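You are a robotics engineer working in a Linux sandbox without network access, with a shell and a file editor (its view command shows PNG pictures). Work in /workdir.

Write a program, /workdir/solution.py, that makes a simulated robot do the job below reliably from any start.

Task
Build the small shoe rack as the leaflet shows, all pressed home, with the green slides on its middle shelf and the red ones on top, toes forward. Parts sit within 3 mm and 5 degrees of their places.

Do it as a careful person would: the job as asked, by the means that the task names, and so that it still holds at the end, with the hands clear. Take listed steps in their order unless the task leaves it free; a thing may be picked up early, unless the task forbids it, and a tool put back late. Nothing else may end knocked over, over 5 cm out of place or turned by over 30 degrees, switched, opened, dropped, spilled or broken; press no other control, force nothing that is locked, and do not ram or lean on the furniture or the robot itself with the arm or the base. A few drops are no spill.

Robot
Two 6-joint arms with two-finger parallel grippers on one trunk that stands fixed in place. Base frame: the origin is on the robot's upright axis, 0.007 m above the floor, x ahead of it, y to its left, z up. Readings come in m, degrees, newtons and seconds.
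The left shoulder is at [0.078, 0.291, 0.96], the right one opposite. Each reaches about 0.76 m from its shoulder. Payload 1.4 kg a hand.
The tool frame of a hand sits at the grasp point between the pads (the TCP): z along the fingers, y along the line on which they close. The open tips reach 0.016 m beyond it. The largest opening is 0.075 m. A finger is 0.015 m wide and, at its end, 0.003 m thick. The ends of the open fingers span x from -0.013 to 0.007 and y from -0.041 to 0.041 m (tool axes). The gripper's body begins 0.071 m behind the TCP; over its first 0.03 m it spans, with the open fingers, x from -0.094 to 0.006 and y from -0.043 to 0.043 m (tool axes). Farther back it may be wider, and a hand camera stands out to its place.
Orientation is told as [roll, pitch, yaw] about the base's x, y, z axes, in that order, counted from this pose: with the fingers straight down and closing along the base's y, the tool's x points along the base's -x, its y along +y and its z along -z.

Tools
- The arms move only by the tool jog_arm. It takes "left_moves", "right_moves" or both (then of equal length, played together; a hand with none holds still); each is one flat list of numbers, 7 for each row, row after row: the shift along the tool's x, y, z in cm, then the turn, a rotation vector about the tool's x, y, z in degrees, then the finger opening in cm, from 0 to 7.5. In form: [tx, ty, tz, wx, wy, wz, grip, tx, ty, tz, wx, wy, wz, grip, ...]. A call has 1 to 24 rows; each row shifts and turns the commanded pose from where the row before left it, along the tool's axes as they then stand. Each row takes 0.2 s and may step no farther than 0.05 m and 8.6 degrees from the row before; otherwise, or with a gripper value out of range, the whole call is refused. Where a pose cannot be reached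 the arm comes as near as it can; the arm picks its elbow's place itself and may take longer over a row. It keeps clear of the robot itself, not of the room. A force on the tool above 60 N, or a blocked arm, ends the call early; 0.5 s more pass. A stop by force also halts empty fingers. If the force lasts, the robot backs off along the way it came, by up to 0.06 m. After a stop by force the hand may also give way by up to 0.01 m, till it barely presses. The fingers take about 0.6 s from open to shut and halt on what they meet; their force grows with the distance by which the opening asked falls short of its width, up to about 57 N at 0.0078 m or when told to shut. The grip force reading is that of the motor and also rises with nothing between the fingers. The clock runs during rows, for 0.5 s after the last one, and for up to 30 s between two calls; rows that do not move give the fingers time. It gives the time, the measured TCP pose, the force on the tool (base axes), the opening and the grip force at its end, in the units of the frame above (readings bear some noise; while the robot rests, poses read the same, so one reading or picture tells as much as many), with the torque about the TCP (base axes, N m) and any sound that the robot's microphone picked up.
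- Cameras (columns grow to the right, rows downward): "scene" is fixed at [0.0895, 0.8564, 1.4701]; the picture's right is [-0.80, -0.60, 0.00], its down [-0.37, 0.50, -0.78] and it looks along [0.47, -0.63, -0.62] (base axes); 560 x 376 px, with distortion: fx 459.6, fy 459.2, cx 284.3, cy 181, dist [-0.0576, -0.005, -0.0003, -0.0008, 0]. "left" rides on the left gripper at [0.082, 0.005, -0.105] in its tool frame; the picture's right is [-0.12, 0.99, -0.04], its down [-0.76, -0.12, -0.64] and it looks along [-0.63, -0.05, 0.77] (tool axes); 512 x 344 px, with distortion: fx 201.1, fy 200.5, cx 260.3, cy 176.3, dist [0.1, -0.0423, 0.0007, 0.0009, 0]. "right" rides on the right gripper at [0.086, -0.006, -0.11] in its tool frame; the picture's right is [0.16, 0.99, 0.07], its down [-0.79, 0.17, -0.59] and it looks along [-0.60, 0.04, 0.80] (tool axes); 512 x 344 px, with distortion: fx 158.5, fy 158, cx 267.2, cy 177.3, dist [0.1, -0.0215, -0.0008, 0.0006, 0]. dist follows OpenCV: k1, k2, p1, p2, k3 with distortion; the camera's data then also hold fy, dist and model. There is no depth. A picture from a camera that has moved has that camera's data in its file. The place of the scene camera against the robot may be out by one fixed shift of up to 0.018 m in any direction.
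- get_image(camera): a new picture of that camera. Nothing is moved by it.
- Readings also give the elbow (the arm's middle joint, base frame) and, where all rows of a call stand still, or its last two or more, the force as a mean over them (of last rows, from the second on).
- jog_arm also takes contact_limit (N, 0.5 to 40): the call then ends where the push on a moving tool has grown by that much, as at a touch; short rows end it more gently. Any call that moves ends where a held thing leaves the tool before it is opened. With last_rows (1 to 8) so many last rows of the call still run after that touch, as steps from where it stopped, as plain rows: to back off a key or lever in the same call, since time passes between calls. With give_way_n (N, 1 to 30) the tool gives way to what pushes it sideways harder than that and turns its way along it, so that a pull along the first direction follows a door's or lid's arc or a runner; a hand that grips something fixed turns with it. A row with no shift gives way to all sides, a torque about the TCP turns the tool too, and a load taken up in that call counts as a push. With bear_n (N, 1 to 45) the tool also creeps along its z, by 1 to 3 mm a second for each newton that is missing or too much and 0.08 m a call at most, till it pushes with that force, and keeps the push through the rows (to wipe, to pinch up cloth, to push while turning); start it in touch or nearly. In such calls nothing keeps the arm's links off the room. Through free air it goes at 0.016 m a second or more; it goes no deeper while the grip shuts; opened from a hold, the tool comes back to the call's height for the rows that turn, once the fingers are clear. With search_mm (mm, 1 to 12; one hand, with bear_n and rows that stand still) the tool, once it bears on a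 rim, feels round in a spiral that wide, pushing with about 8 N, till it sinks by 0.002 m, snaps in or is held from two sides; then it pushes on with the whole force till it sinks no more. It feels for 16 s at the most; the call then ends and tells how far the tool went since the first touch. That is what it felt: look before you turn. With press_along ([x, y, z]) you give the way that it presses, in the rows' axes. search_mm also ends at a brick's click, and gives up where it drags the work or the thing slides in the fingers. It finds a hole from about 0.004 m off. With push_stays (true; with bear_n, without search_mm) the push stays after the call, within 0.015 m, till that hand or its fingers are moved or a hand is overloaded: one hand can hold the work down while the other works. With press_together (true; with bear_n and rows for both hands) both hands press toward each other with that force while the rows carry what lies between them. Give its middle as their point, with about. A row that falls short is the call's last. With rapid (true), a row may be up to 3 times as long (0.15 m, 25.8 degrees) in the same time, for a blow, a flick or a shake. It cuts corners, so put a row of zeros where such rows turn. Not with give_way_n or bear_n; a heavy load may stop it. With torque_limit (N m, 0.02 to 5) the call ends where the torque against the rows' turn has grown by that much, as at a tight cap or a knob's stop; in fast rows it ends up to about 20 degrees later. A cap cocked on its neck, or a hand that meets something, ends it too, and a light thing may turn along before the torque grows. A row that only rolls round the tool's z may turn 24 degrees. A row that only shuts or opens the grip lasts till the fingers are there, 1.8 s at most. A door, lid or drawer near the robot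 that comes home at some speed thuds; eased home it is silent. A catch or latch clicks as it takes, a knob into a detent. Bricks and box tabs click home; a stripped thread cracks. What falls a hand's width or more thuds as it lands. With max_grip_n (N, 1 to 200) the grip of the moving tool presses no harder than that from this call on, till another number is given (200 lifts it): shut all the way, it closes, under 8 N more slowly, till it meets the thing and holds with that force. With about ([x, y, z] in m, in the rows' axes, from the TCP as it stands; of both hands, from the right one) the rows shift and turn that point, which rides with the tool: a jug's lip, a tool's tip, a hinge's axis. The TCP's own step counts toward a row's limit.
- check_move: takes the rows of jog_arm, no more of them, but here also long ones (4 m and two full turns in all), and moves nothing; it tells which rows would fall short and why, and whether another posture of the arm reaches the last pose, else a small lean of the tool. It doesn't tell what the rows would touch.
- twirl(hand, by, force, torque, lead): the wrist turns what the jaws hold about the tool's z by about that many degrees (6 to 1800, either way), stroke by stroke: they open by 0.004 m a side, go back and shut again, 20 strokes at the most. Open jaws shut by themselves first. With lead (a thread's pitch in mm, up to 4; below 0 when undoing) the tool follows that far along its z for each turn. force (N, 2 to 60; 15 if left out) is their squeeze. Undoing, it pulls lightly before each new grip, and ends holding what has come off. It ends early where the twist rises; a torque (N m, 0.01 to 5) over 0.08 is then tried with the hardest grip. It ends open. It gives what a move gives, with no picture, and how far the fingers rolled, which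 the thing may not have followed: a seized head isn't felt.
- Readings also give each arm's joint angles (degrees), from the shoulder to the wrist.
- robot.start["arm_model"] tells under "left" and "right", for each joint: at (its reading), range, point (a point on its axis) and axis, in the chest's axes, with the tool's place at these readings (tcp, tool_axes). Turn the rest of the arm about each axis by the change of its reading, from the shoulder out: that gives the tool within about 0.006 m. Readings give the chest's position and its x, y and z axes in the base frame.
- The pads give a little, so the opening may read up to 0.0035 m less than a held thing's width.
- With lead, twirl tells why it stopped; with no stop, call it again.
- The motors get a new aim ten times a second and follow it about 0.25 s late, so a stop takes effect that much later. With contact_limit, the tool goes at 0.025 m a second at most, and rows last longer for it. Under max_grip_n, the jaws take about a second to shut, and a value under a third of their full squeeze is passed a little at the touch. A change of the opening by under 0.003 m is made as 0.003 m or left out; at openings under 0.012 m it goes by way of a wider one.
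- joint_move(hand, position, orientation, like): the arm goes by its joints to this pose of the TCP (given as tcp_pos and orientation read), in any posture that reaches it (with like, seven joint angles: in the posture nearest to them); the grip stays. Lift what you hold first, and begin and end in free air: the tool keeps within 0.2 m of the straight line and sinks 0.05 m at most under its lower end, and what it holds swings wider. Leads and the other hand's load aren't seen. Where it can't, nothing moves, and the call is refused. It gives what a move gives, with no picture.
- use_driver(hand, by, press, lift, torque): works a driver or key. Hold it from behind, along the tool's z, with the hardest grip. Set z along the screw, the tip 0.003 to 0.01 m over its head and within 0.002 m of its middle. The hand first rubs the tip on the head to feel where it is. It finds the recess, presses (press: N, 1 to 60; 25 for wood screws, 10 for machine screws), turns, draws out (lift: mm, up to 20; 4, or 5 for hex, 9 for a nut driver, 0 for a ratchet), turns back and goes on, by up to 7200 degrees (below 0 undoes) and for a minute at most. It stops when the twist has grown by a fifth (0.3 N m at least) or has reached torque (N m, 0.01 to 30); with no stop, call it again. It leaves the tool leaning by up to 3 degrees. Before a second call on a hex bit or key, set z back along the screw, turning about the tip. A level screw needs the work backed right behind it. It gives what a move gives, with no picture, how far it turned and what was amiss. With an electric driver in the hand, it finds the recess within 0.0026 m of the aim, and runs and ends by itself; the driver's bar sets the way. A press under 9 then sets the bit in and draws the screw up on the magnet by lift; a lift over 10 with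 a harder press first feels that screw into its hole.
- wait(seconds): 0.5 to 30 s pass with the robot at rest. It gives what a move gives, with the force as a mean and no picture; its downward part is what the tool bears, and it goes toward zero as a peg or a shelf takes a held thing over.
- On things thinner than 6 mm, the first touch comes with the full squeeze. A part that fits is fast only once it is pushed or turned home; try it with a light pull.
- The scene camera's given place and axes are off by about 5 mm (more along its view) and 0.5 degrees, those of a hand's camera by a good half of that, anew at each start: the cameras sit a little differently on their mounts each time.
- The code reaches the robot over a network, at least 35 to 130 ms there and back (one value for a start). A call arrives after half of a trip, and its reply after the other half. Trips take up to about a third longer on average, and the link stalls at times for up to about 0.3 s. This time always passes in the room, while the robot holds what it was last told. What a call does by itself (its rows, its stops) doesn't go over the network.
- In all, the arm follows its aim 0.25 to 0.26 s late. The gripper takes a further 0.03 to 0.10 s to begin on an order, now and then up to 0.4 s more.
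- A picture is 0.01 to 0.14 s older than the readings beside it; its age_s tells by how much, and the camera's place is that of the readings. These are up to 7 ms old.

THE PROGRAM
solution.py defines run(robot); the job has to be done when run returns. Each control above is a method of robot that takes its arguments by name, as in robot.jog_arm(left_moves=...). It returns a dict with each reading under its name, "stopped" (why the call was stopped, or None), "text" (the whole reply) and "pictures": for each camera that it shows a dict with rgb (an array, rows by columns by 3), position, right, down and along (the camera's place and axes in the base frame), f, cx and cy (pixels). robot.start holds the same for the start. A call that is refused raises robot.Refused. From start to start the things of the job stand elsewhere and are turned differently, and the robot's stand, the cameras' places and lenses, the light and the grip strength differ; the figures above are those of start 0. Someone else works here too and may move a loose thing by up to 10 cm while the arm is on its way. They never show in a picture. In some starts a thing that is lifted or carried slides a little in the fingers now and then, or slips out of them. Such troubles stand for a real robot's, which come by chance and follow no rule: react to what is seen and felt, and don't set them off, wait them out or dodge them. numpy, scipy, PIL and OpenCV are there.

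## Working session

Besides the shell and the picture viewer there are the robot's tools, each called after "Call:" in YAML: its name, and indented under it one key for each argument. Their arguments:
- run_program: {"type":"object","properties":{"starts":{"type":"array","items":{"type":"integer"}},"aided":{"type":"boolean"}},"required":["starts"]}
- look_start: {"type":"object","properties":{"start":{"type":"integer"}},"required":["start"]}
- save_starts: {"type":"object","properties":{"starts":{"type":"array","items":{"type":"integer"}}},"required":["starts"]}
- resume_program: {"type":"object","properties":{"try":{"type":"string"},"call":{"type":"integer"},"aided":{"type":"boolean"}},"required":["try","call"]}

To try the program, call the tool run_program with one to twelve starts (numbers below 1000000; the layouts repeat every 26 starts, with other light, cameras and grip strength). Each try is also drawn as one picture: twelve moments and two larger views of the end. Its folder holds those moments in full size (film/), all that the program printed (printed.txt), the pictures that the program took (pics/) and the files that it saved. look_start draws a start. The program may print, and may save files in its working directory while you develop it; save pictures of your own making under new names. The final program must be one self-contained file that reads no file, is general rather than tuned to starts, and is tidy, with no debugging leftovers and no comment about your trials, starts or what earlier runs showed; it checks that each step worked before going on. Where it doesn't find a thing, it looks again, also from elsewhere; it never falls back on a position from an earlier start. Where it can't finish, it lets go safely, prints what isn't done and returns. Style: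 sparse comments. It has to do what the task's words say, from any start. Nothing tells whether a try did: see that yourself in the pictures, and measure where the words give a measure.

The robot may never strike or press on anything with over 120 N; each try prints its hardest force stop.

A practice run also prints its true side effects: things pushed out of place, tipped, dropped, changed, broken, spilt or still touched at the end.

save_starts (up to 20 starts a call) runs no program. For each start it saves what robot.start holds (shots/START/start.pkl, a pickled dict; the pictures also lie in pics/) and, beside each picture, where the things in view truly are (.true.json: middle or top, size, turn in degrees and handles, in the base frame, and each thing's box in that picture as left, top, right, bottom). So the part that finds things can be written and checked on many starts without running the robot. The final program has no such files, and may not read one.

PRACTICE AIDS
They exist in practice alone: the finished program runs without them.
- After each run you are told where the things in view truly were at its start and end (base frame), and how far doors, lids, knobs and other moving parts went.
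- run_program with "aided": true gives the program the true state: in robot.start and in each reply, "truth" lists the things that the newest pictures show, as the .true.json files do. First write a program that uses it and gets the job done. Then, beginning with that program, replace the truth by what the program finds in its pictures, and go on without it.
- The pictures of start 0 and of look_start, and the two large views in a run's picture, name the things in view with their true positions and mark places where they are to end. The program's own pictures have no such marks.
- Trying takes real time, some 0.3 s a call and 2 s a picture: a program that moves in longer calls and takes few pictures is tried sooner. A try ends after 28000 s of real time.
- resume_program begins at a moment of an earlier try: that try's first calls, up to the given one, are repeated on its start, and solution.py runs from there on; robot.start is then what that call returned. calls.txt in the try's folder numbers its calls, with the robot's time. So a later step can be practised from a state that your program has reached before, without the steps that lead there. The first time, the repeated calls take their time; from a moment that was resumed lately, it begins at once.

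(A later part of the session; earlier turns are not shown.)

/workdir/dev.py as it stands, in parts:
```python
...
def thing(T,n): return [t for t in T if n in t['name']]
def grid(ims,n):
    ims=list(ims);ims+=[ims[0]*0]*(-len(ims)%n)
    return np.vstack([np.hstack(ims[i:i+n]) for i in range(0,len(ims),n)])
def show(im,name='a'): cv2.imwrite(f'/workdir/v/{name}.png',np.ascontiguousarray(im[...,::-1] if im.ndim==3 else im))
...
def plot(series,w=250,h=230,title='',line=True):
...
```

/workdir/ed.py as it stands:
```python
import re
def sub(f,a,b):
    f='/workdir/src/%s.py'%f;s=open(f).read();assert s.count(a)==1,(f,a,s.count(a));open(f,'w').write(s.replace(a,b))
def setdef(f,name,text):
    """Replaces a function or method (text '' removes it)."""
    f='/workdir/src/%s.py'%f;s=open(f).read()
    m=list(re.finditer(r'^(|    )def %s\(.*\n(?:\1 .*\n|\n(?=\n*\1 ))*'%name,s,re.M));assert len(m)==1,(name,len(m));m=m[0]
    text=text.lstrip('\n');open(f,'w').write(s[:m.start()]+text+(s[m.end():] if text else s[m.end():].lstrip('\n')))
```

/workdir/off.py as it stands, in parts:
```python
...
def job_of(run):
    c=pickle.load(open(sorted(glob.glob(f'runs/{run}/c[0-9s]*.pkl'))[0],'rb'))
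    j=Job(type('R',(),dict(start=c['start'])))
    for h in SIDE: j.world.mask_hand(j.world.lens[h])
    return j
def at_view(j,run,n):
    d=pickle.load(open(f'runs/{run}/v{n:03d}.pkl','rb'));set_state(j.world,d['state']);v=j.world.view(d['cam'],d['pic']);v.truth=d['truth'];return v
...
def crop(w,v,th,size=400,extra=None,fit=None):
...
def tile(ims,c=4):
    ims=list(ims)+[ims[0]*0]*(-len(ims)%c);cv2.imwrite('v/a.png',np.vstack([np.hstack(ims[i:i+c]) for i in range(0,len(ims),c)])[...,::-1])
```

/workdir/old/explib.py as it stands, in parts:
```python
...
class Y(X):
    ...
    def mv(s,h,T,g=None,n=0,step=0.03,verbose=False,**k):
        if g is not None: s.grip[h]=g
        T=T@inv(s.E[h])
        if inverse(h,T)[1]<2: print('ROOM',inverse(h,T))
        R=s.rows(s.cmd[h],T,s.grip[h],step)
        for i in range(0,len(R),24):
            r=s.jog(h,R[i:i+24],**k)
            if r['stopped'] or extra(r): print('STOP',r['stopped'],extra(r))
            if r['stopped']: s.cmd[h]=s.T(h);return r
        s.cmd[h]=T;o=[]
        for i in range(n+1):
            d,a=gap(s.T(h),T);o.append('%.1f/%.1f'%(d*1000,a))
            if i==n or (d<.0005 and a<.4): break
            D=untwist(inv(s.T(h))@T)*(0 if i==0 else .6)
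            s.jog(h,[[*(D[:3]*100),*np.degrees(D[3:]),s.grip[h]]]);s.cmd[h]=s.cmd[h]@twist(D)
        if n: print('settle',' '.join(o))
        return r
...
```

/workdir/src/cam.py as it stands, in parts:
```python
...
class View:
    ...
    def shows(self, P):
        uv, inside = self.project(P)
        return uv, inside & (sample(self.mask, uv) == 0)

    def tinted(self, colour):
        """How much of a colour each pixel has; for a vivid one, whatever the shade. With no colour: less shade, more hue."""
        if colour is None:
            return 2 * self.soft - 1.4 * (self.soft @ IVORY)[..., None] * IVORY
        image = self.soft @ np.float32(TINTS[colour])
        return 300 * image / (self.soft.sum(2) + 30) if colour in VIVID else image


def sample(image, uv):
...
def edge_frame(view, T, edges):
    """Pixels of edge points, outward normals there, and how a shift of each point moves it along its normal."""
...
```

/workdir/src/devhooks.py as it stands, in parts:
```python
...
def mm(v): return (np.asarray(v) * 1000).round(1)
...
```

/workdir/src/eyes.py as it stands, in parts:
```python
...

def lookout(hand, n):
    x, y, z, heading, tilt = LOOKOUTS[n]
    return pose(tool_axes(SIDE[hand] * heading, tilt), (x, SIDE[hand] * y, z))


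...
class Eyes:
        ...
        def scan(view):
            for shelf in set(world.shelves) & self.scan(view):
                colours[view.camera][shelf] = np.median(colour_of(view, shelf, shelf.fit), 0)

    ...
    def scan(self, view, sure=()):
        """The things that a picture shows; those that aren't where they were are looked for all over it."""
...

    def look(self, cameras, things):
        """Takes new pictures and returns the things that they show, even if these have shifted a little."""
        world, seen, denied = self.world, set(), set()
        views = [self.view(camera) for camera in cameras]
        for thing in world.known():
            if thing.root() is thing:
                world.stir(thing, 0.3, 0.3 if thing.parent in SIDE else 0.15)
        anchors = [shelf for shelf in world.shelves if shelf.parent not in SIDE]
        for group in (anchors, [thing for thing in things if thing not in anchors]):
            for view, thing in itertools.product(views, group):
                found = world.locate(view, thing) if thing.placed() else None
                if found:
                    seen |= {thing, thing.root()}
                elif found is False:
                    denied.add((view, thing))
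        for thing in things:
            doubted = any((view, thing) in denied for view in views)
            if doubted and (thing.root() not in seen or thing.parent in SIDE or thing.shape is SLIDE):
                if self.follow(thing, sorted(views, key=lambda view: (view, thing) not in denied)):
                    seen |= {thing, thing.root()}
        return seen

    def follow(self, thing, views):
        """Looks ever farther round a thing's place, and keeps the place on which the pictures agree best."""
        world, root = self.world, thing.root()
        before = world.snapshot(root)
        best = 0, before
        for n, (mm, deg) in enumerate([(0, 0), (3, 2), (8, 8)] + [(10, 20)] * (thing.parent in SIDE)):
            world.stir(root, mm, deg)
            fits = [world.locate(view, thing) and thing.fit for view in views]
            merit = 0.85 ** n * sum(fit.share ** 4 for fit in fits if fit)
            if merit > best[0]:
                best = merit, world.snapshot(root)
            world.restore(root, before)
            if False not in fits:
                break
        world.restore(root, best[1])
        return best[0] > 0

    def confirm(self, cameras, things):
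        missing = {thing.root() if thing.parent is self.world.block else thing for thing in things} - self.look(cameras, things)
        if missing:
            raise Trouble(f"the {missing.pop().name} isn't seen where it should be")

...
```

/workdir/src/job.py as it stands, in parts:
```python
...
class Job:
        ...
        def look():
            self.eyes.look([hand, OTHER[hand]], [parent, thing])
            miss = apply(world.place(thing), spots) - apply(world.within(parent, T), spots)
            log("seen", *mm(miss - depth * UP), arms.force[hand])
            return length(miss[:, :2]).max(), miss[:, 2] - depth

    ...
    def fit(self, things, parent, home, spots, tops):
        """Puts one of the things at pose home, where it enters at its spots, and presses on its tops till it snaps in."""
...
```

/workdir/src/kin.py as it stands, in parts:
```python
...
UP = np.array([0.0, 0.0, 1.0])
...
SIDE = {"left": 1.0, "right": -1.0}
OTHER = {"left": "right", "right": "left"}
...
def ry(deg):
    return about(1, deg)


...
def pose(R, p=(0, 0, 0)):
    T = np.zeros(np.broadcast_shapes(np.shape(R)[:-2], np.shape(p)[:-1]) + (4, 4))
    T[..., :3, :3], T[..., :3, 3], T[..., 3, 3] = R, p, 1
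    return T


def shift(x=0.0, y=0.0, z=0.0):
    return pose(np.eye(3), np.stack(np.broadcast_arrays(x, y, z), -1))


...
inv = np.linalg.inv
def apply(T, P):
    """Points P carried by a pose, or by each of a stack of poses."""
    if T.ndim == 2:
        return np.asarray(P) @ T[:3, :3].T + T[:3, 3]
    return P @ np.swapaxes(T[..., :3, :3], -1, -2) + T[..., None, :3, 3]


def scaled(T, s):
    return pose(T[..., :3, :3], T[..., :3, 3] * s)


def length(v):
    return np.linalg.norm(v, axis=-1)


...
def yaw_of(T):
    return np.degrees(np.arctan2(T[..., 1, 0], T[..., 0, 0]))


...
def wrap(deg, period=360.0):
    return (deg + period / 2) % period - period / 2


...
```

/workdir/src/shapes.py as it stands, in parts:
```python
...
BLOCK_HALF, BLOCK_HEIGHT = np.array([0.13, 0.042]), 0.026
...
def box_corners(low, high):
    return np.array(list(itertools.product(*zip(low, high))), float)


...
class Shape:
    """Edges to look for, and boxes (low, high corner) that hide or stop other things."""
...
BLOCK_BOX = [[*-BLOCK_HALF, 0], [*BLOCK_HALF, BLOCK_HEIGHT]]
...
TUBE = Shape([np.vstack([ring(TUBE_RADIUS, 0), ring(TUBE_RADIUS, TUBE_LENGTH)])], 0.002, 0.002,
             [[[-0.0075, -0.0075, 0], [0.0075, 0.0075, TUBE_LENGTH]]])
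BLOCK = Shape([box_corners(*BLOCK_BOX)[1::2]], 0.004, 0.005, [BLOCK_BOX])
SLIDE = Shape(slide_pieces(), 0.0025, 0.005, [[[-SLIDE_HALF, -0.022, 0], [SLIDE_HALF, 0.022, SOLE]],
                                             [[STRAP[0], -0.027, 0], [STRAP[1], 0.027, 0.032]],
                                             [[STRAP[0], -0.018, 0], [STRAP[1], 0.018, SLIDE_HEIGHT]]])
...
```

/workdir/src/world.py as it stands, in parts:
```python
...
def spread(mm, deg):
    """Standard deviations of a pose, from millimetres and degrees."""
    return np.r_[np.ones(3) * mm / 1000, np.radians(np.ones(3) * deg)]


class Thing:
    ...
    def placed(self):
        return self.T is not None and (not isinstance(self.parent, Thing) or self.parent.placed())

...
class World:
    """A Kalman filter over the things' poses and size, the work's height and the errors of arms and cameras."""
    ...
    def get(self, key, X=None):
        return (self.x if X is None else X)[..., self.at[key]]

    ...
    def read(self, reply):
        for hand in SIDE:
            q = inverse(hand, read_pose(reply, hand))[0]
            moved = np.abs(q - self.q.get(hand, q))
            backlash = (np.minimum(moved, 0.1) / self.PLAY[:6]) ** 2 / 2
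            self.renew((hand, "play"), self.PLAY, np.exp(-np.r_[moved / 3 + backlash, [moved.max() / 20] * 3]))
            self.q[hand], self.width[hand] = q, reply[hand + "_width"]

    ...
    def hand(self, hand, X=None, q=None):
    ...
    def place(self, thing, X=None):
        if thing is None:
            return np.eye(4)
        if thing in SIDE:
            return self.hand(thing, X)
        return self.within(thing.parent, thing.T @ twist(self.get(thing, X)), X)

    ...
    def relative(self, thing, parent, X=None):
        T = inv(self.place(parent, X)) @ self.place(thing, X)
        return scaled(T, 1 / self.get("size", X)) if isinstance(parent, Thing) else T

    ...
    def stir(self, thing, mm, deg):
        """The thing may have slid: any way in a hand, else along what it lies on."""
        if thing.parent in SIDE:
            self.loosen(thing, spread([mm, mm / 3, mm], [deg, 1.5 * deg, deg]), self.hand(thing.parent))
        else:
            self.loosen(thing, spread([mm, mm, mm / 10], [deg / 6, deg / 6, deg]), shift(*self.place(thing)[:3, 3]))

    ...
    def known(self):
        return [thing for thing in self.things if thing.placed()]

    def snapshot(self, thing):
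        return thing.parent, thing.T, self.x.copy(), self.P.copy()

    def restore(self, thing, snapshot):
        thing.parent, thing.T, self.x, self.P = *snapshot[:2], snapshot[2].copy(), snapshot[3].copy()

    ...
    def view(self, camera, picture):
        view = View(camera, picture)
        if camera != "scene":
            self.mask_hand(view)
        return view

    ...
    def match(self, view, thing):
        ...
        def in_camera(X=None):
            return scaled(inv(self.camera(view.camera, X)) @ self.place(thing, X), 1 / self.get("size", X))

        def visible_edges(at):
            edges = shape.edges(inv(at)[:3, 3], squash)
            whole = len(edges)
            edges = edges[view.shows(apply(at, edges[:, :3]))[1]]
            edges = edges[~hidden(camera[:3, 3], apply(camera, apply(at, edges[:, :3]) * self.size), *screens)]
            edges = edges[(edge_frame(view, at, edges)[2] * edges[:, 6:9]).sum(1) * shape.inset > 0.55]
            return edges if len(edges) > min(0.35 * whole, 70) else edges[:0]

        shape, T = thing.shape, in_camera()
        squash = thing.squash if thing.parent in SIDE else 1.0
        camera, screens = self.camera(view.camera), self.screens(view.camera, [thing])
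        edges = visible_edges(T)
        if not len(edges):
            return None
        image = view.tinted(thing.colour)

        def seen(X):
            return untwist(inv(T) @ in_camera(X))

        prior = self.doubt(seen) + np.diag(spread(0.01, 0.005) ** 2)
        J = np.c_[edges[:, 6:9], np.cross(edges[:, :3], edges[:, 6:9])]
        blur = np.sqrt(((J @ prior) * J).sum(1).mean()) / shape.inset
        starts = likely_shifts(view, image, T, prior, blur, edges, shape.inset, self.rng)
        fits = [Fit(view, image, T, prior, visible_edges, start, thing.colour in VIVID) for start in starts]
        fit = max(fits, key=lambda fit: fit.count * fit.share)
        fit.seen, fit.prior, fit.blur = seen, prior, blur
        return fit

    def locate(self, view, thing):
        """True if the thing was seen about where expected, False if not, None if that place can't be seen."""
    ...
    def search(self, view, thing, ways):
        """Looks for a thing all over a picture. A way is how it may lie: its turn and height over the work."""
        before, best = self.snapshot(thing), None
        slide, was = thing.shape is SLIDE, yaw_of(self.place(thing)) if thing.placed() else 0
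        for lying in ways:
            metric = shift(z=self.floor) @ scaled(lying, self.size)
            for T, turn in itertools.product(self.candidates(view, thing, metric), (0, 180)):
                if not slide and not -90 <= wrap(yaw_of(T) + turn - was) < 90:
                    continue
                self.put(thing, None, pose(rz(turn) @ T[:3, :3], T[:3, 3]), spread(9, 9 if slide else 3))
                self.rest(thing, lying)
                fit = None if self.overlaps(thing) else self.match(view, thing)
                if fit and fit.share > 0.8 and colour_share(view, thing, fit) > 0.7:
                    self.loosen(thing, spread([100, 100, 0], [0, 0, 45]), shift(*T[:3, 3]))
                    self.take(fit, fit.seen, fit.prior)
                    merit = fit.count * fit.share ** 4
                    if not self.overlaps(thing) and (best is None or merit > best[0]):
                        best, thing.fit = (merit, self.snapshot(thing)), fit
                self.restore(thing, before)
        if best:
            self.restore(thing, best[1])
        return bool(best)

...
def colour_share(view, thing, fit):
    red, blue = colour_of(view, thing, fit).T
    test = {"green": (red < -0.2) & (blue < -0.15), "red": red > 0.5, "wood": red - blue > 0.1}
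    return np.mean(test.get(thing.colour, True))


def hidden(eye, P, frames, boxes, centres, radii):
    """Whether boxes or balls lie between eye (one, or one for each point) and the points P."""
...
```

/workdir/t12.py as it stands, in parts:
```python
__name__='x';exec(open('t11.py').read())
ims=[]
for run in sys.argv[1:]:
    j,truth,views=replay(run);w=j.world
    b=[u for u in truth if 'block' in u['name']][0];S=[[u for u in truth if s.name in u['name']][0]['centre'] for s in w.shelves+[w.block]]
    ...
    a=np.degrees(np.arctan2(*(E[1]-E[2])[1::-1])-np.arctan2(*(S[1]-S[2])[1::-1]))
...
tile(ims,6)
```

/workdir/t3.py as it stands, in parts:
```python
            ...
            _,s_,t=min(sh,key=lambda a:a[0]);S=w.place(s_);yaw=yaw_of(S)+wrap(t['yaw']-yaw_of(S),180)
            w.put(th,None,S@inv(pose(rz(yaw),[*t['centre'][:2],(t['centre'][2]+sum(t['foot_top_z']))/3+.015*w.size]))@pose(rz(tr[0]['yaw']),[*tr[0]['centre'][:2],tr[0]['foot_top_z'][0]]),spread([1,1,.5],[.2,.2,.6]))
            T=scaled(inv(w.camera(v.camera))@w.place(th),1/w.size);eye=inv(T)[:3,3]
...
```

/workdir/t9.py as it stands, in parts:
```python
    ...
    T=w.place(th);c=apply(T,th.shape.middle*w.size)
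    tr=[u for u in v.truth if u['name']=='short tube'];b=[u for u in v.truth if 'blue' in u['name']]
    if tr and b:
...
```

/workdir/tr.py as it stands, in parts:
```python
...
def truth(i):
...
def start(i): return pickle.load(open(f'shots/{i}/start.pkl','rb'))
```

View /workdir/v/a.png

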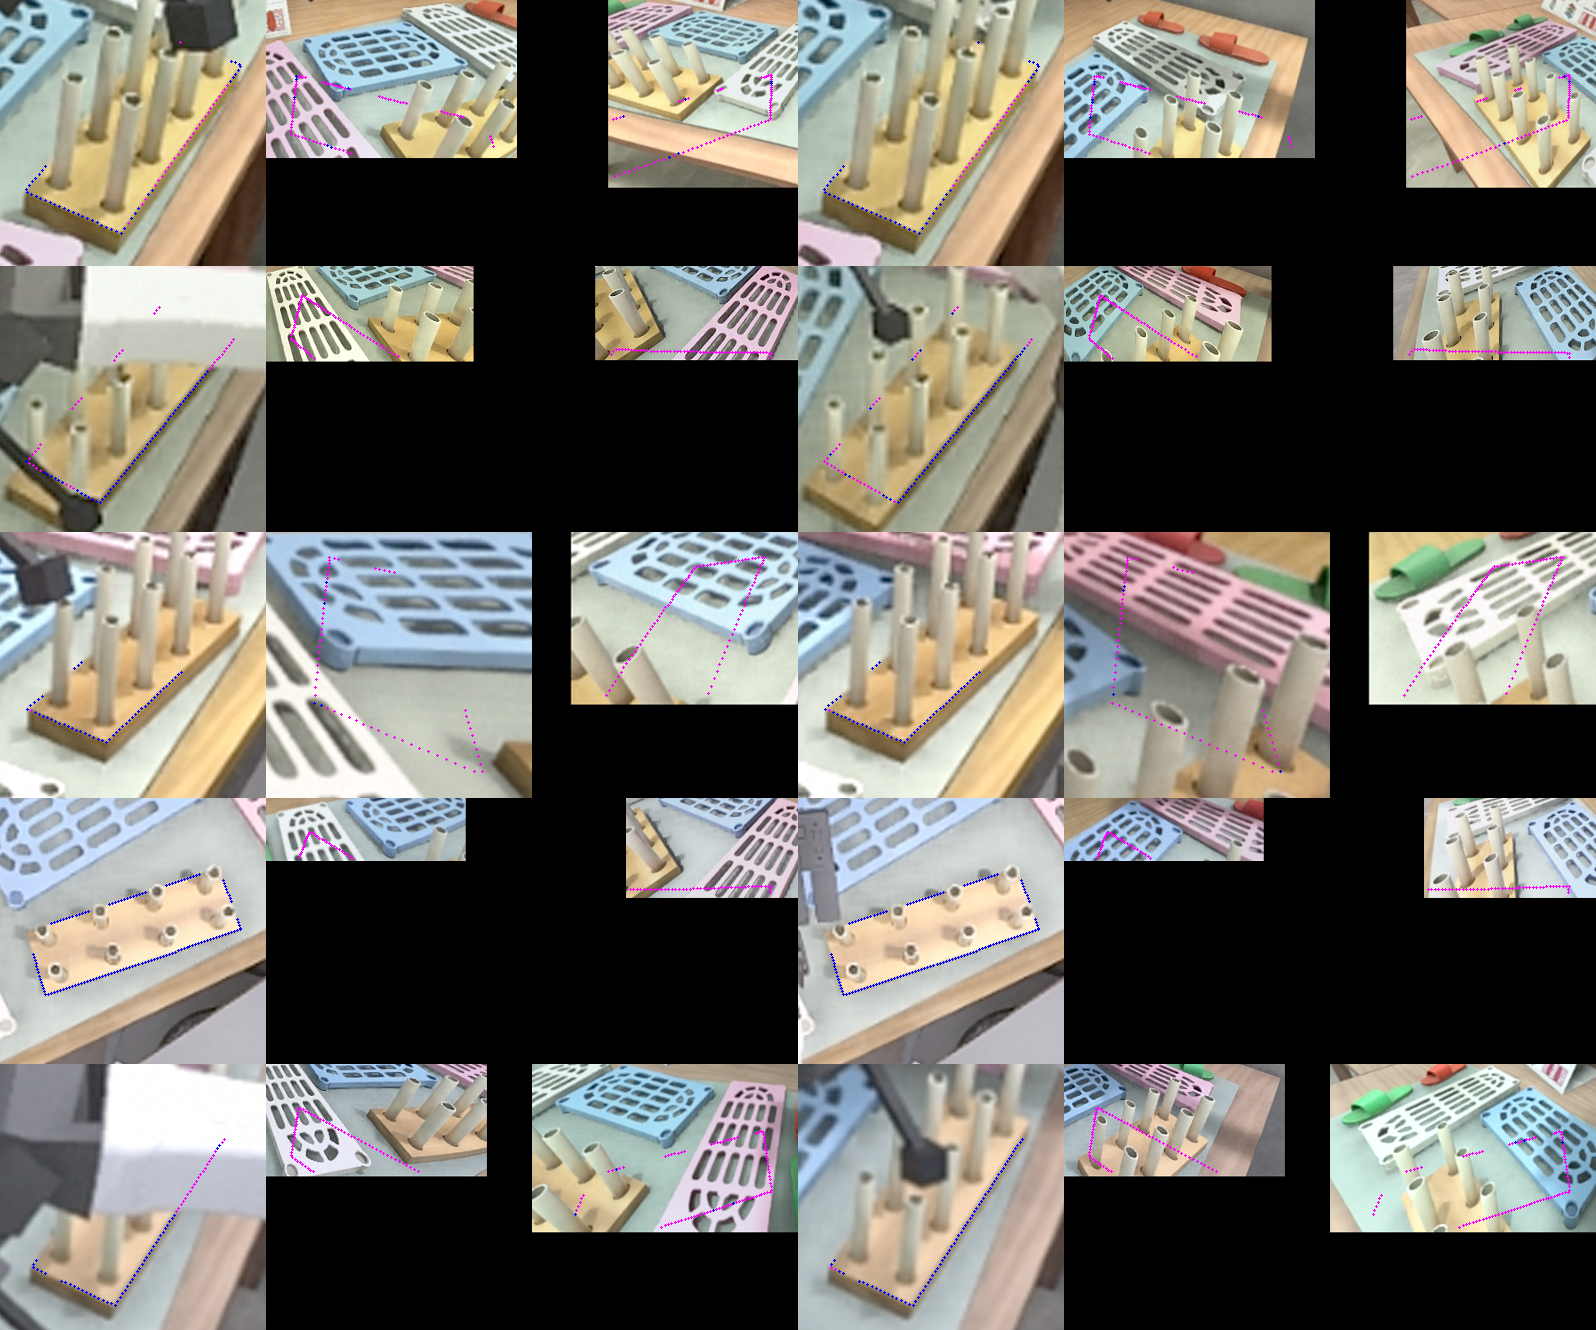

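```bash
cd /workdir && cp -r src old/src5 && python - <<'E'
from ed import *
sub('world','''        def visible_edges(at):
            edges = shape.edges(inv(at)[:3, 3], squash)
            whole = len(edges)
            edges = edges[view.shows(apply(at, edges[:, :3]))[1]]
            edges = edges[~hidden(camera[:3, 3], apply(camera, apply(at, edges[:, :3]) * self.size), *screens)]
            edges = edges[(edge_frame(view, at, edges)[2] * edges[:, 6:9]).sum(1) * shape.inset > 0.55]
            return edges if len(edges) > min(0.35 * whole, 70) else edges[:0]

        shape, T = thing.shape, in_camera()
        squash = thing.squash if thing.parent in SIDE else 1.0
        camera, screens = self.camera(view.camera), self.screens(view.camera, [thing])
        edges = visible_edges(T)
        if not len(edges):
            return None
        image = view.tinted(thing.colour)
''','''        def visible_edges(at):
            shown, whole = [], 0
            for part, A, screens in parts:
                edges = part.shape.edges(inv(at @ A)[:3, 3], squash)
                edges = np.c_[apply(A, edges[:, :3]), edges[:, 3:9] @ np.kron(np.eye(2), A[:3, :3].T), edges[:, 9]]
                whole += len(edges)
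                edges = edges[view.shows(apply(at, edges[:, :3]))[1]]
                shown.append(edges[~hidden(camera[:3, 3], apply(camera, apply(at, edges[:, :3]) * self.size), *screens)])
            edges = np.vstack(shown)
            edges = edges[(edge_frame(view, at, edges)[2] * edges[:, 6:9]).sum(1) * shape.inset > 0.55]
            return edges if len(edges) > min(0.3 * whole, 70 * len(parts) ** 0.6) else edges[:0]

        shape, T, camera = thing.shape, in_camera(), self.camera(view.camera)
        squash = thing.squash if thing.parent in SIDE else 1.0
        parts = [(part, self.relative(part, thing), self.screens(view.camera, [part]))
                 for part in self.things if part is thing or part.parent is thing is self.block]
        edges = visible_edges(T)
        if not len(edges):
            return None
        image = view.tinted(None if shape is BLOCK else thing.colour)
''')
sub('shapes','BLOCK = Shape([box_corners(*BLOCK_BOX)[1::2]], 0.004, 0.005, [BLOCK_BOX])','BLOCK = Shape([box_corners(*BLOCK_BOX)], 0.003, 0.004, [BLOCK_BOX])')
sub('world','''    test = {"green": (red < -0.2) & (blue < -0.15), "red": red > 0.5, "wood": red - blue > 0.1}''','''    test = {"green": (red < -0.2) & (blue < -0.15), "red": red > 0.5, "wood": (red - blue > 0.1) | (fit.edges[:, 2] > 1.1 * BLOCK_HEIGHT)}''')
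E
cat tr.py; cat > t13.py <<'E'
"""first scene view of the saved starts"""
exec(open('off.py').read())
def log(*a): pass
from multiprocessing import Pool
def one(n):
    st=start(n);j=Job(type('R',(),dict(start=st)));w=j.world;t0=time.time();j.eyes.scan(w.lens['scene']);tr=truth(n);out=[];offs=[]
    for t in w.known():
        if t.shape is TUBE: continue
        c=apply(w.place(t),t.shape.middle*w.size);u=min([u for u in tr if t.name in u['name']],key=lambda u:length(c-u['centre']),default=None)
        if u: offs.append((t,c-u['centre'],wrap(yaw_of(w.place(t))-u['yaw'],360 if t.shape is SLIDE else 180)))
    m=np.median([o[1] for o in offs],0)
    return '%d %.0fs '%(n,time.time()-t0)+' '.join('%s%s'%(t.name[:2],'(%d,%.2f)%.0f'%(t.fit.count,t.fit.share,1000*length(o-m)) if t is w.block else '')+(' BAD%s%.0f'%(mm(o-m),a) if length(o-m)>.012 or abs(a)>5 else '') for t,o,a in offs)
with Pool(2) as p: print('\n'.join(p.map(one,[int(a) for a in sys.argv[1:]] or range(40))))
E
python t13.py
```

```text
import json,pickle,numpy as np
def truth(i):
    out=[]
    for c in ('scene','left','right'):
        for t in json.load(open(f'shots/{i}/pics/000_{c}.true.json'))['things']:
            if not any(o['name']==t['name'] and o['centre']==t['centre'] for o in out): out.append(t)
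    return out
def start(i): return pickle.load(open(f'shots/{i}/start.pkl','rb'))
0 6s sh sh tu(500,0.88)2 gr gr
1 6s sh sh sh tu(559,0.82)3 gr re
2 6s sh sh sh gr gr re
3 5s sh sh tu(529,0.88)2 gr re re
4 6s sh sh sh tu(614,0.88)2 gr gr re re
5 7s sh sh sh tu(622,0.91)1 gr gr re re
6 6s sh tu(333,0.93)3 gr gr re
7 6s sh sh tu(545,0.90)3 gr gr re
8 6s sh sh sh gr re re
9 6s sh sh tu(498,0.95)1 gr re re
10 5s sh sh tu(323,0.82)2 gr gr re
11 6s sh sh sh gr gr re re
12 5s sh sh tu(275,0.82)4 re re
13 6s sh gr gr re BAD[  4.2 -13.6  -0. ]3
14 6s sh sh sh gr gr re re
15 6s sh sh tu(649,0.85)0 gr gr re re
16 6s sh sh BAD[  1.4 -15.9  -0. ]0 gr re
17 6s sh sh tu(701,0.91)1 gr re re
18 5s sh sh tu(748,0.93)6 gr re
19 5s sh sh sh tu(511,0.89)2 gr gr re re
20 6s sh sh sh gr re re
21 5s sh sh tu(582,0.89)3 gr re
22 6s sh sh tu(420,0.81)1 re
23 6s sh sh tu(441,0.91)2 re re
24 5s sh sh tu(717,0.92)2 gr re
25 6s sh sh sh gr gr re
26 6s sh sh sh tu(428,0.89)0 gr gr re
27 6s sh sh sh gr re
28 6s sh sh tu(316,0.85)1 gr gr re re
29 5s sh sh tu(368,0.83)1 gr gr re re
30 6s sh sh sh tu(609,0.85)2 gr gr re re
31 6s sh sh sh tu(597,0.85)1 gr gr re re
32 6s sh sh gr re
33 6s sh sh tu(703,0.88)3 gr re
34 5s sh sh gr re
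35 6s sh re re
36 6s sh gr re re
37 5s sh sh sh tu(374,0.83)2 gr gr re re
38 5s sh sh tu(441,0.83)1 gr gr re
39 7s sh sh sh tu(579,0.92)3 gr gr re re
```

```bash
cd /workdir && cat > t14.py <<'E'
exec(open('off.py').read())
def log(*a): pass
from multiprocessing import Pool
om=World.match
def one(n):
    st=start(n);j=Job(type('R',(),dict(start=st)));w=j.world;tr=truth(n);out=[];b=[u for u in tr if 'block' in u['name']]
    if not b: return []
    def match(w,v,t):
        f=om(w,v,t)
        if t is w.block and f and f.count:
            T=w.camera('scene')@scaled(f.pose,w.size);s=w.shelves[0];c=apply(w.place(s),s.shape.middle*w.size)
            u=min([u for u in tr if 'shelf' in u['name']],key=lambda u:length(c-u['centre']))
            out.append((n,int(1000*length(apply(T,t.shape.middle*w.size)-b[0]['centre']-c+u['centre'])),int(f.count),round(float(f.share),2),round(float(colour_share(v,t,f)),2)))
        return f
    World.match=match;j.eyes.scan(w.lens['scene']);return out
with Pool(2) as p: R=sum(p.map(one,range(40)),[])
good={}
for r in R:
    if r[1]<8 and r[3]>good.get(r[0],[0]*4)[3]: good[r[0]]=r
print(sorted(good.values(),key=lambda r:r[3])[:16],len(good));print(sorted([r for r in R if r[1]>=8],key=lambda r:-r[3])[:16])
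E
python t14.py
```

```text
[(25, 4, 477, 0.63, 0.95), (36, 4, 624, 0.72, 0.95), (22, 5, 420, 0.81, 1.0), (1, 5, 559, 0.82, 1.0), (10, 4, 323, 0.82, 1.0), (12, 3, 275, 0.82, 1.0), (37, 2, 329, 0.84, 1.0), (15, 3, 649, 0.85, 1.0), (28, 6, 316, 0.85, 0.99), (30, 2, 609, 0.85, 1.0), (31, 1, 597, 0.85, 1.0), (0, 3, 500, 0.88, 1.0), (3, 6, 529, 0.88, 1.0), (4, 4, 614, 0.88, 1.0), (33, 5, 703, 0.88, 0.88), (19, 2, 511, 0.89, 1.0)] 25
[(6, 9, 333, 0.93, 1.0), (39, 10, 579, 0.92, 1.0), (38, 8, 405, 0.84, 1.0), (29, 9, 368, 0.83, 1.0), (38, 13, 441, 0.83, 1.0), (5, 8, 592, 0.81, 0.97), (28, 76, 287, 0.8, 0.98), (39, 9, 572, 0.8, 1.0), (0, 16, 445, 0.79, 0.96), (28, 75, 288, 0.79, 0.98), (14, 12, 622, 0.78, 0.96), (39, 61, 545, 0.78, 0.99), (17, 71, 522, 0.76, 1.0), (21, 81, 359, 0.69, 0.97), (39, 63, 461, 0.69, 0.98), (31, 64, 421, 0.68, 0.98)]
```

```bash
cd /workdir && python - <<'E'
from ed import *
sub('world','''            for part, A, screens in parts:
                edges = part.shape.edges(inv(at @ A)[:3, 3], squash)
                edges = np.c_[apply(A, edges[:, :3]), edges[:, 3:9] @ np.kron(np.eye(2), A[:3, :3].T), edges[:, 9]]
''','''            for n, (part, A, screens) in enumerate(parts):
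                edges = part.shape.edges(inv(at @ A)[:3, 3], squash)
                edges = np.c_[apply(A, edges[:, :3]), edges[:, 3:9] @ np.kron(np.eye(2), A[:3, :3].T), edges[:, 9], [n] * len(edges)]
''')
sub('world','''(red - blue > 0.1) | (fit.edges[:, 2] > 1.1 * BLOCK_HEIGHT)}''','''(red - blue > 0.1) | (fit.edges[:, 10] > 0)}''')
sub('world','''        fit = max(fits, key=lambda fit: fit.count * fit.share)
''','''        for fit in fits:
            for met in (fit.met[fit.edges[:, 10] == n] for n in range(len(parts)) if fit.count):
                fit.share = min(fit.share, 0.25 + (met.sum() + 8) / (len(met) + 8))
        fit = max(fits, key=lambda fit: fit.count * fit.share)
''')
sub('world','''spread(9, 9 if slide else 3))''','''spread([30 if thing is self.block else 9, 9, 9], 9 if slide else 3))''')
E
python t14.py;python t12.py 027_start0 027_start11 027_start16 029_start37 029_start42 | sed 's/np.int64//g;s/np.float64//g' | cut -c1-50
```

```text
[(25, 4, 479, 0.63, 0.98), (36, 3, 628, 0.71, 0.97), (19, 2, 514, 0.77, 1.0), (1, 5, 557, 0.81, 1.0), (4, 4, 609, 0.81, 1.0), (12, 3, 275, 0.82, 1.0), (22, 6, 423, 0.82, 1.0), (10, 4, 323, 0.83, 1.0), (28, 4, 313, 0.83, 0.98), (30, 2, 606, 0.84, 1.0), (37, 2, 332, 0.84, 1.0), (15, 3, 651, 0.85, 1.0), (31, 1, 600, 0.85, 1.0), (3, 6, 529, 0.88, 1.0), (26, 2, 427, 0.88, 1.0), (33, 5, 699, 0.88, 0.89)] 25
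[(6, 9, 334, 0.93, 1.0), (39, 10, 578, 0.92, 1.0), (39, 11, 263, 0.89, 1.0), (38, 9, 409, 0.85, 1.0), (29, 9, 371, 0.83, 1.0), (38, 10, 443, 0.83, 1.0), (39, 9, 572, 0.81, 1.0), (28, 75, 280, 0.77, 0.98), (31, 12, 404, 0.72, 0.97), (13, 139, 212, 0.7, 0.93), (5, 48, 487, 0.67, 0.99), (39, 63, 462, 0.67, 1.0), (13, 35, 385, 0.64, 0.98), (6, 64, 265, 0.62, 0.87), (8, 79, 547, 0.62, 1.0), (6, 43, 276, 0.59, 0.98)]
027_start0 block off [ 1.1  0.  -0. ] [('s', (559)
027_start11 block off [-0.1  0.5 -0.2] [('s', (357
027_start16 block off [-0.9 -0.1 -0.1] [('s', (383
029_start37 block off [0.7 1.1 0.1] [('s', (325), 
029_start42 block off [-0.1 -0.3 -0.1] [('s', (157
```

```bash
cd /workdir && python - <<'E'
from ed import *
setdef('eyes','follow','''
    def follow(self, thing, views):
        """Looks ever farther round a thing's place, and keeps the place on which the pictures agree best."""
        world, root, held = self.world, thing.root(), thing.parent in SIDE
        before = world.snapshot(root)
        best = 0, before
        for mm, deg, drop in SLIPS if held else NUDGES:
            if drop:
                thing.T = shift(*-drop / 1000 * world.hand(thing.parent)[2, :3]) @ thing.T
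            world.stir(root, mm, deg)
            fits = [world.locate(view, thing) and thing.fit for view in views]
            merit = sum(fit.share ** 4 for fit in fits if fit) / (1 + (mm + deg + 2 * abs(drop) ** 0.5) / 50)
            if merit > best[0]:
                best = merit, world.snapshot(root)
            world.restore(root, before)
            if False not in fits and (not held or all(fit.share > 0.94 for fit in fits if fit)):
                break
        world.restore(root, best[1])
        return best[0] > 0
''')
sub('eyes','''

def lookout(hand, n):''','''
# Guesses at how a lying or a held thing has moved: spread in mm and degrees, and how far down in mm.
NUDGES = [(0, 0, 0), (3, 2, 0), (8, 8, 0)]
SLIPS = [(2, 2.5, drop) for drop in (0, 6, -6, 12, -12, 18)] + [(5, 8, 0), (10, 20, 0)]


def lookout(hand, n):''')
sub('eyes','def look(self, cameras, things):','def look(self, cameras, things, wary=False):')
sub('eyes','doubted = any((view, thing) in denied for view in views)','doubted = any((view, thing) in denied for view in views) or wary and thing.parent in SIDE')
sub('eyes','self.look(cameras, things)\n','self.look(cameras, things, True)\n')
sub('eyes','found = world.locate(view, thing) if thing.placed() else None','found = world.locate(view, thing) if thing.placed() and not (wary and thing.parent in SIDE) else None')
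E
cat > t15.py <<'E'
"""slip recovery at lower's first look"""
exec(open('off.py').read())
import re
def log(*a): pass
from multiprocessing import Pool
def cases(run):
    L=open(f'runs/{run}/log.txt').read().split('\n')
    return [(run,int(re.search(r'view (\d+)',[m for m in L[i:i+4] if '  view' in m][0]).group(1))) for i,l in enumerate(L) if '> watch' in l]
def one(c):
    run,n=c;j=job_of(run);w=j.world;out=[];t0=time.time()
    for dz,piv in ((0,0),(4,0),(9,0),(15,0),(-8,0),(0,7),(5,-12)):
        vs=[at_view(j,run,k) for k in (n,n+1,n+2)];h=vs[1].camera;th=w.held(h)
        if not th or th.shape is not TUBE: return ''
        par=w.shelves[1] if w.shelves[1].done else w.shelves[0]
        th.T=shift(*dz/1000*w.hand(h)[2,:3])@pose(ry(piv))@th.T
        it=iter(vs);j.eyes.view=lambda c:next(it)
        try: j.eyes.confirm([v.camera for v in vs],[par,th])
        except Trouble: out.append('LOST');continue
        foot=w.place(th)[:3,3]-w.place(par)[:3,3]
        if not out:
            f0=foot;tr=sum([v.truth for v in vs],[]);P=[u for u in tr if par.name in u['name']][0]
            u=min([u for u in tr if u['name']=='short tube'],key=lambda u:length(np.subtract(u['centre'],P['centre'])-foot-.075*UP))
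            out.append('z err %.1f'%(1000*(foot[2]-u['foot_top_z'][0]+P['foot_top_z'][1])))
        else: out.append('%.1f/%.1f'%(1000*length((foot-f0)[:2]),1000*(foot-f0)[2]))
    return '%s %d %.0fs '%(run,n,time.time()-t0)+'  '.join(out)
with Pool(2) as p: print('\n'.join(filter(None,p.map(one,sum([cases(r) for r in sys.argv[1:]],[]),1))))
E
python t15.py 029_start37 029_start42
```

```text
029_start37 18 10s z err 2.3  0.1/-0.3  0.1/-0.5  0.1/-0.5  0.1/-0.3  0.0/-0.2  0.3/0.7
029_start37 43 6s z err -0.3  0.1/0.3  0.2/0.6  0.3/1.3  0.1/-0.5  0.0/-0.1  0.1/0.2
029_start37 62 9s z err 1.5  0.0/0.2  0.1/0.5  0.1/0.5  0.0/-0.1  0.0/-0.0  0.1/0.1
029_start37 87 5s z err 1.6  0.1/0.0  0.6/1.0  0.9/1.7  5.3/-8.0  0.1/0.0  5.3/-7.7
029_start37 230 7s z err -15.3  12.2/18.0  12.5/18.4  3.5/26.0  0.5/1.0  12.1/17.6  0.4/0.9
029_start37 249 8s z err 1.0  0.2/0.4  0.6/1.0  0.5/1.0  0.7/-1.1  0.1/0.0  0.8/-0.8
029_start37 272 10s z err 0.5  0.1/0.2  0.2/0.5  0.3/0.9  0.1/-0.9  0.0/-0.1  0.0/0.1
029_start37 290 6s z err -2.5  0.1/0.1  1.0/0.2  0.8/0.2  7.9/-3.2  3.6/0.4  3.8/-0.1
029_start37 377 2s z err -4.0  2.1/2.1  3.3/3.2  5.6/6.1  5.2/-4.8  0.1/0.1  2.4/2.0
029_start42 18 5s z err -1.2  0.1/-0.0  0.2/0.3  0.3/0.6  0.1/-0.0  0.1/0.1  0.3/-0.3
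029_start42 43 4s z err -1.7  0.0/-0.1  0.0/0.1  0.0/0.5  0.0/-0.1  0.1/-0.1  0.1/-0.2
029_start42 68 9s z err -0.8  0.0/-0.1  0.0/-0.1  0.0/0.3  0.0/-0.1  0.0/-0.1  0.1/0.1
029_start42 84 11s z err 0.6  0.0/0.3  0.0/-0.1  0.0/0.3  0.6/-6.7  0.3/-0.4  0.2/0.2
029_start42 105 6s z err 1.1  0.1/0.3  0.0/0.3  0.1/0.2  0.1/-5.8  0.2/0.1  0.1/0.2
029_start42 196 10s z err 1.9  0.2/0.3  0.4/0.6  0.6/1.1  0.5/-0.6  0.1/-0.1  0.2/0.0
029_start42 228 10s z err 1.6  0.0/0.1  0.3/0.6  0.4/1.0  0.1/-0.1  0.0/-0.0  0.1/-0.1
029_start42 249 8s z err -0.0  0.0/-0.0  0.0/0.1  0.3/0.8  0.0/-0.0  0.1/-0.0  0.2/-0.1
```

```bash
cd /workdir && cat > t16.py <<'E'
exec(open('off.py').read())
run,n=sys.argv[1],int(sys.argv[2]);j=job_of(run);w=j.world;ims=[]
vs=[at_view(j,run,k) for k in (n,n+1,n+2)];h=vs[1].camera;th=w.held(h)
for v in vs:
    for s in w.shelves: w.locate(v,s)
ims=[crop(w,v,th,400) for v in vs]+[0]
b=w.snapshot(th)
for mm_,deg,drop in SLIPS:
    th.T=shift(*-drop/1000*w.hand(h)[2,:3])@th.T;w.stir(th,mm_,deg);o=[]
    for v in vs:
        f=w.match(v,th);r=w.locate(v,th);o.append(f and '%s %d %.2f'%(r,f.count,f.share))
    print(mm_,deg,drop,o,mm(w.place(th)[:3,3]));w.restore(th,b)
tile(ims[:3],3)
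E
python t16.py 029_start37 377; python t16.py 029_start37 230
```

```text
2 2.5 0 ['True 69 0.97', 'True 56 1.00', None] [546.  118.8 929.9]
2 2.5 6 ['True 70 0.96', 'True 56 0.98', None] [544.7 123.4 925.2]
2 2.5 -6 ['True 68 0.97', 'True 57 0.98', None] [546.6 116.4 932.3]
2 2.5 12 ['True 72 0.96', 'True 53 0.95', None] [542.9 129.2 919.9]
2 2.5 -12 ['True 65 0.94', 'True 60 1.00', 'True 20 0.91'] [547.1 113.3 936.6]
2 2.5 18 ['True 73 0.96', 'True 51 0.91', None] [541.5 133.8 915.7]
5 8 0 ['True 69 0.96', 'True 58 1.00', None] [545.9 119.  929.6]
10 20 0 ['True 73 0.99', 'True 58 1.00', None] [542.4 131.4 919. ]
2 2.5 0 ['True 59 0.91', 'True 66 0.84', None] [ 406.2 -143.6  934.5]
2 2.5 6 ['True 61 0.92', 'True 70 0.90', 'False 0 0.00'] [ 407.1 -141.9  931.6]
2 2.5 -6 ['True 56 0.95', 'True 64 0.83', None] [ 404.8 -146.1  938.6]
2 2.5 12 ['True 68 0.86', 'True 72 0.91', 'False 9 0.33'] [ 410.4 -135.4  921. ]
2 2.5 -12 ['True 55 0.95', 'True 63 0.82', None] [ 404.8 -146.4  939.3]
2 2.5 18 ['True 69 0.86', 'True 77 0.96', 'False 7 0.26'] [ 410.8 -135.2  920.3]
5 8 0 ['True 57 0.95', 'True 68 0.87', None] [ 405.2 -145.8  937.9]
10 20 0 ['True 57 0.95', 'True 65 0.84', None] [ 405.2 -145.9  938. ]
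```

View /workdir/v/a.png

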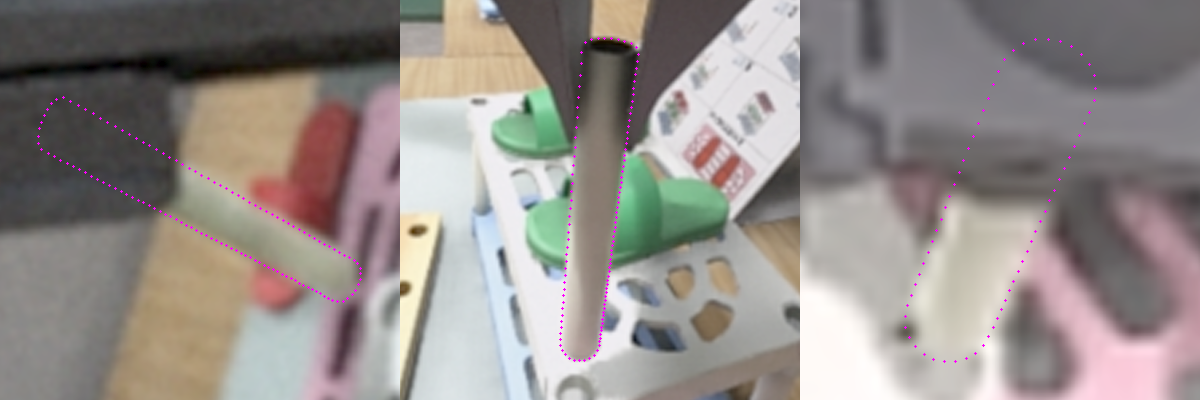

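```bash
cd /workdir && cat > t17.py <<'E'
exec(open('off.py').read())
import re
def cases(run):
    L=open(f'runs/{run}/log.txt').read().split('\n')
    return [(run,int(re.search(r'view (\d+)',[m for m in L[i:i+6] if '  view' in m][0]).group(1))) for i,l in enumerate(L) if '> watch' in l]
def profile(w,view,tube,way):
    cam=w.camera(view.camera);T=w.place(tube);edges=TUBE.edges(apply(inv(T),cam[:3,3])/w.size)
    shifts=np.arange(-0.03,0.0301,0.001)
    P=apply(T,(edges[way*edges[:,8]>0.7*(way*edges[:,8]).max(),:3]+way*shifts[:,None,None]*UP)*w.size)
    uv,ok=view.shows(apply(inv(cam),P));ok&=~hidden(cam[:3,3],P.reshape(-1,3),*w.screens(view.camera,[tube])).reshape(ok.shape)
    c=sample(view.tinted(None),uv);ok=ok[3:]&ok[:-3]
    ch=length(((c[3:]-c[:-3])*ok[...,None]).sum(1))/np.maximum(ok.sum(1),1)
    return 1000*(shifts[3:]-.0015)[ok.sum(1)>1],np.minimum(ch,60)[ok.sum(1)>1]
ims=[]
for run,n in sum([cases(r) for r in sys.argv[1:]],[]):
    j=job_of(run);w=j.world
    vs=[at_view(j,run,k) for k in (n,n+1,n+2)];th=w.held('left') or w.held('right')
    if not th or th.shape is not TUBE: continue
    for v in vs:
        for s in w.shelves: w.locate(v,s)
    for v in vs: w.locate(v,th)
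    hv=[v for v in vs if v.camera==th.parent][0];wv=[v for v in vs if v.camera==OTHER[th.parent]][0]
    S=[profile(w,hv,th,1),profile(w,hv,th,-1),profile(w,wv,th,-1),profile(w,vs[2],th,-1),([-30,30,30],[0,0,60])]
    ims.append(plot(S,266,190,run[9:]+' %d'%n))
show(grid(ims,6))
E
python t17.py 029_start37 029_start42 027_start16 027_start11 027_start0
```

```text
(no output)
```

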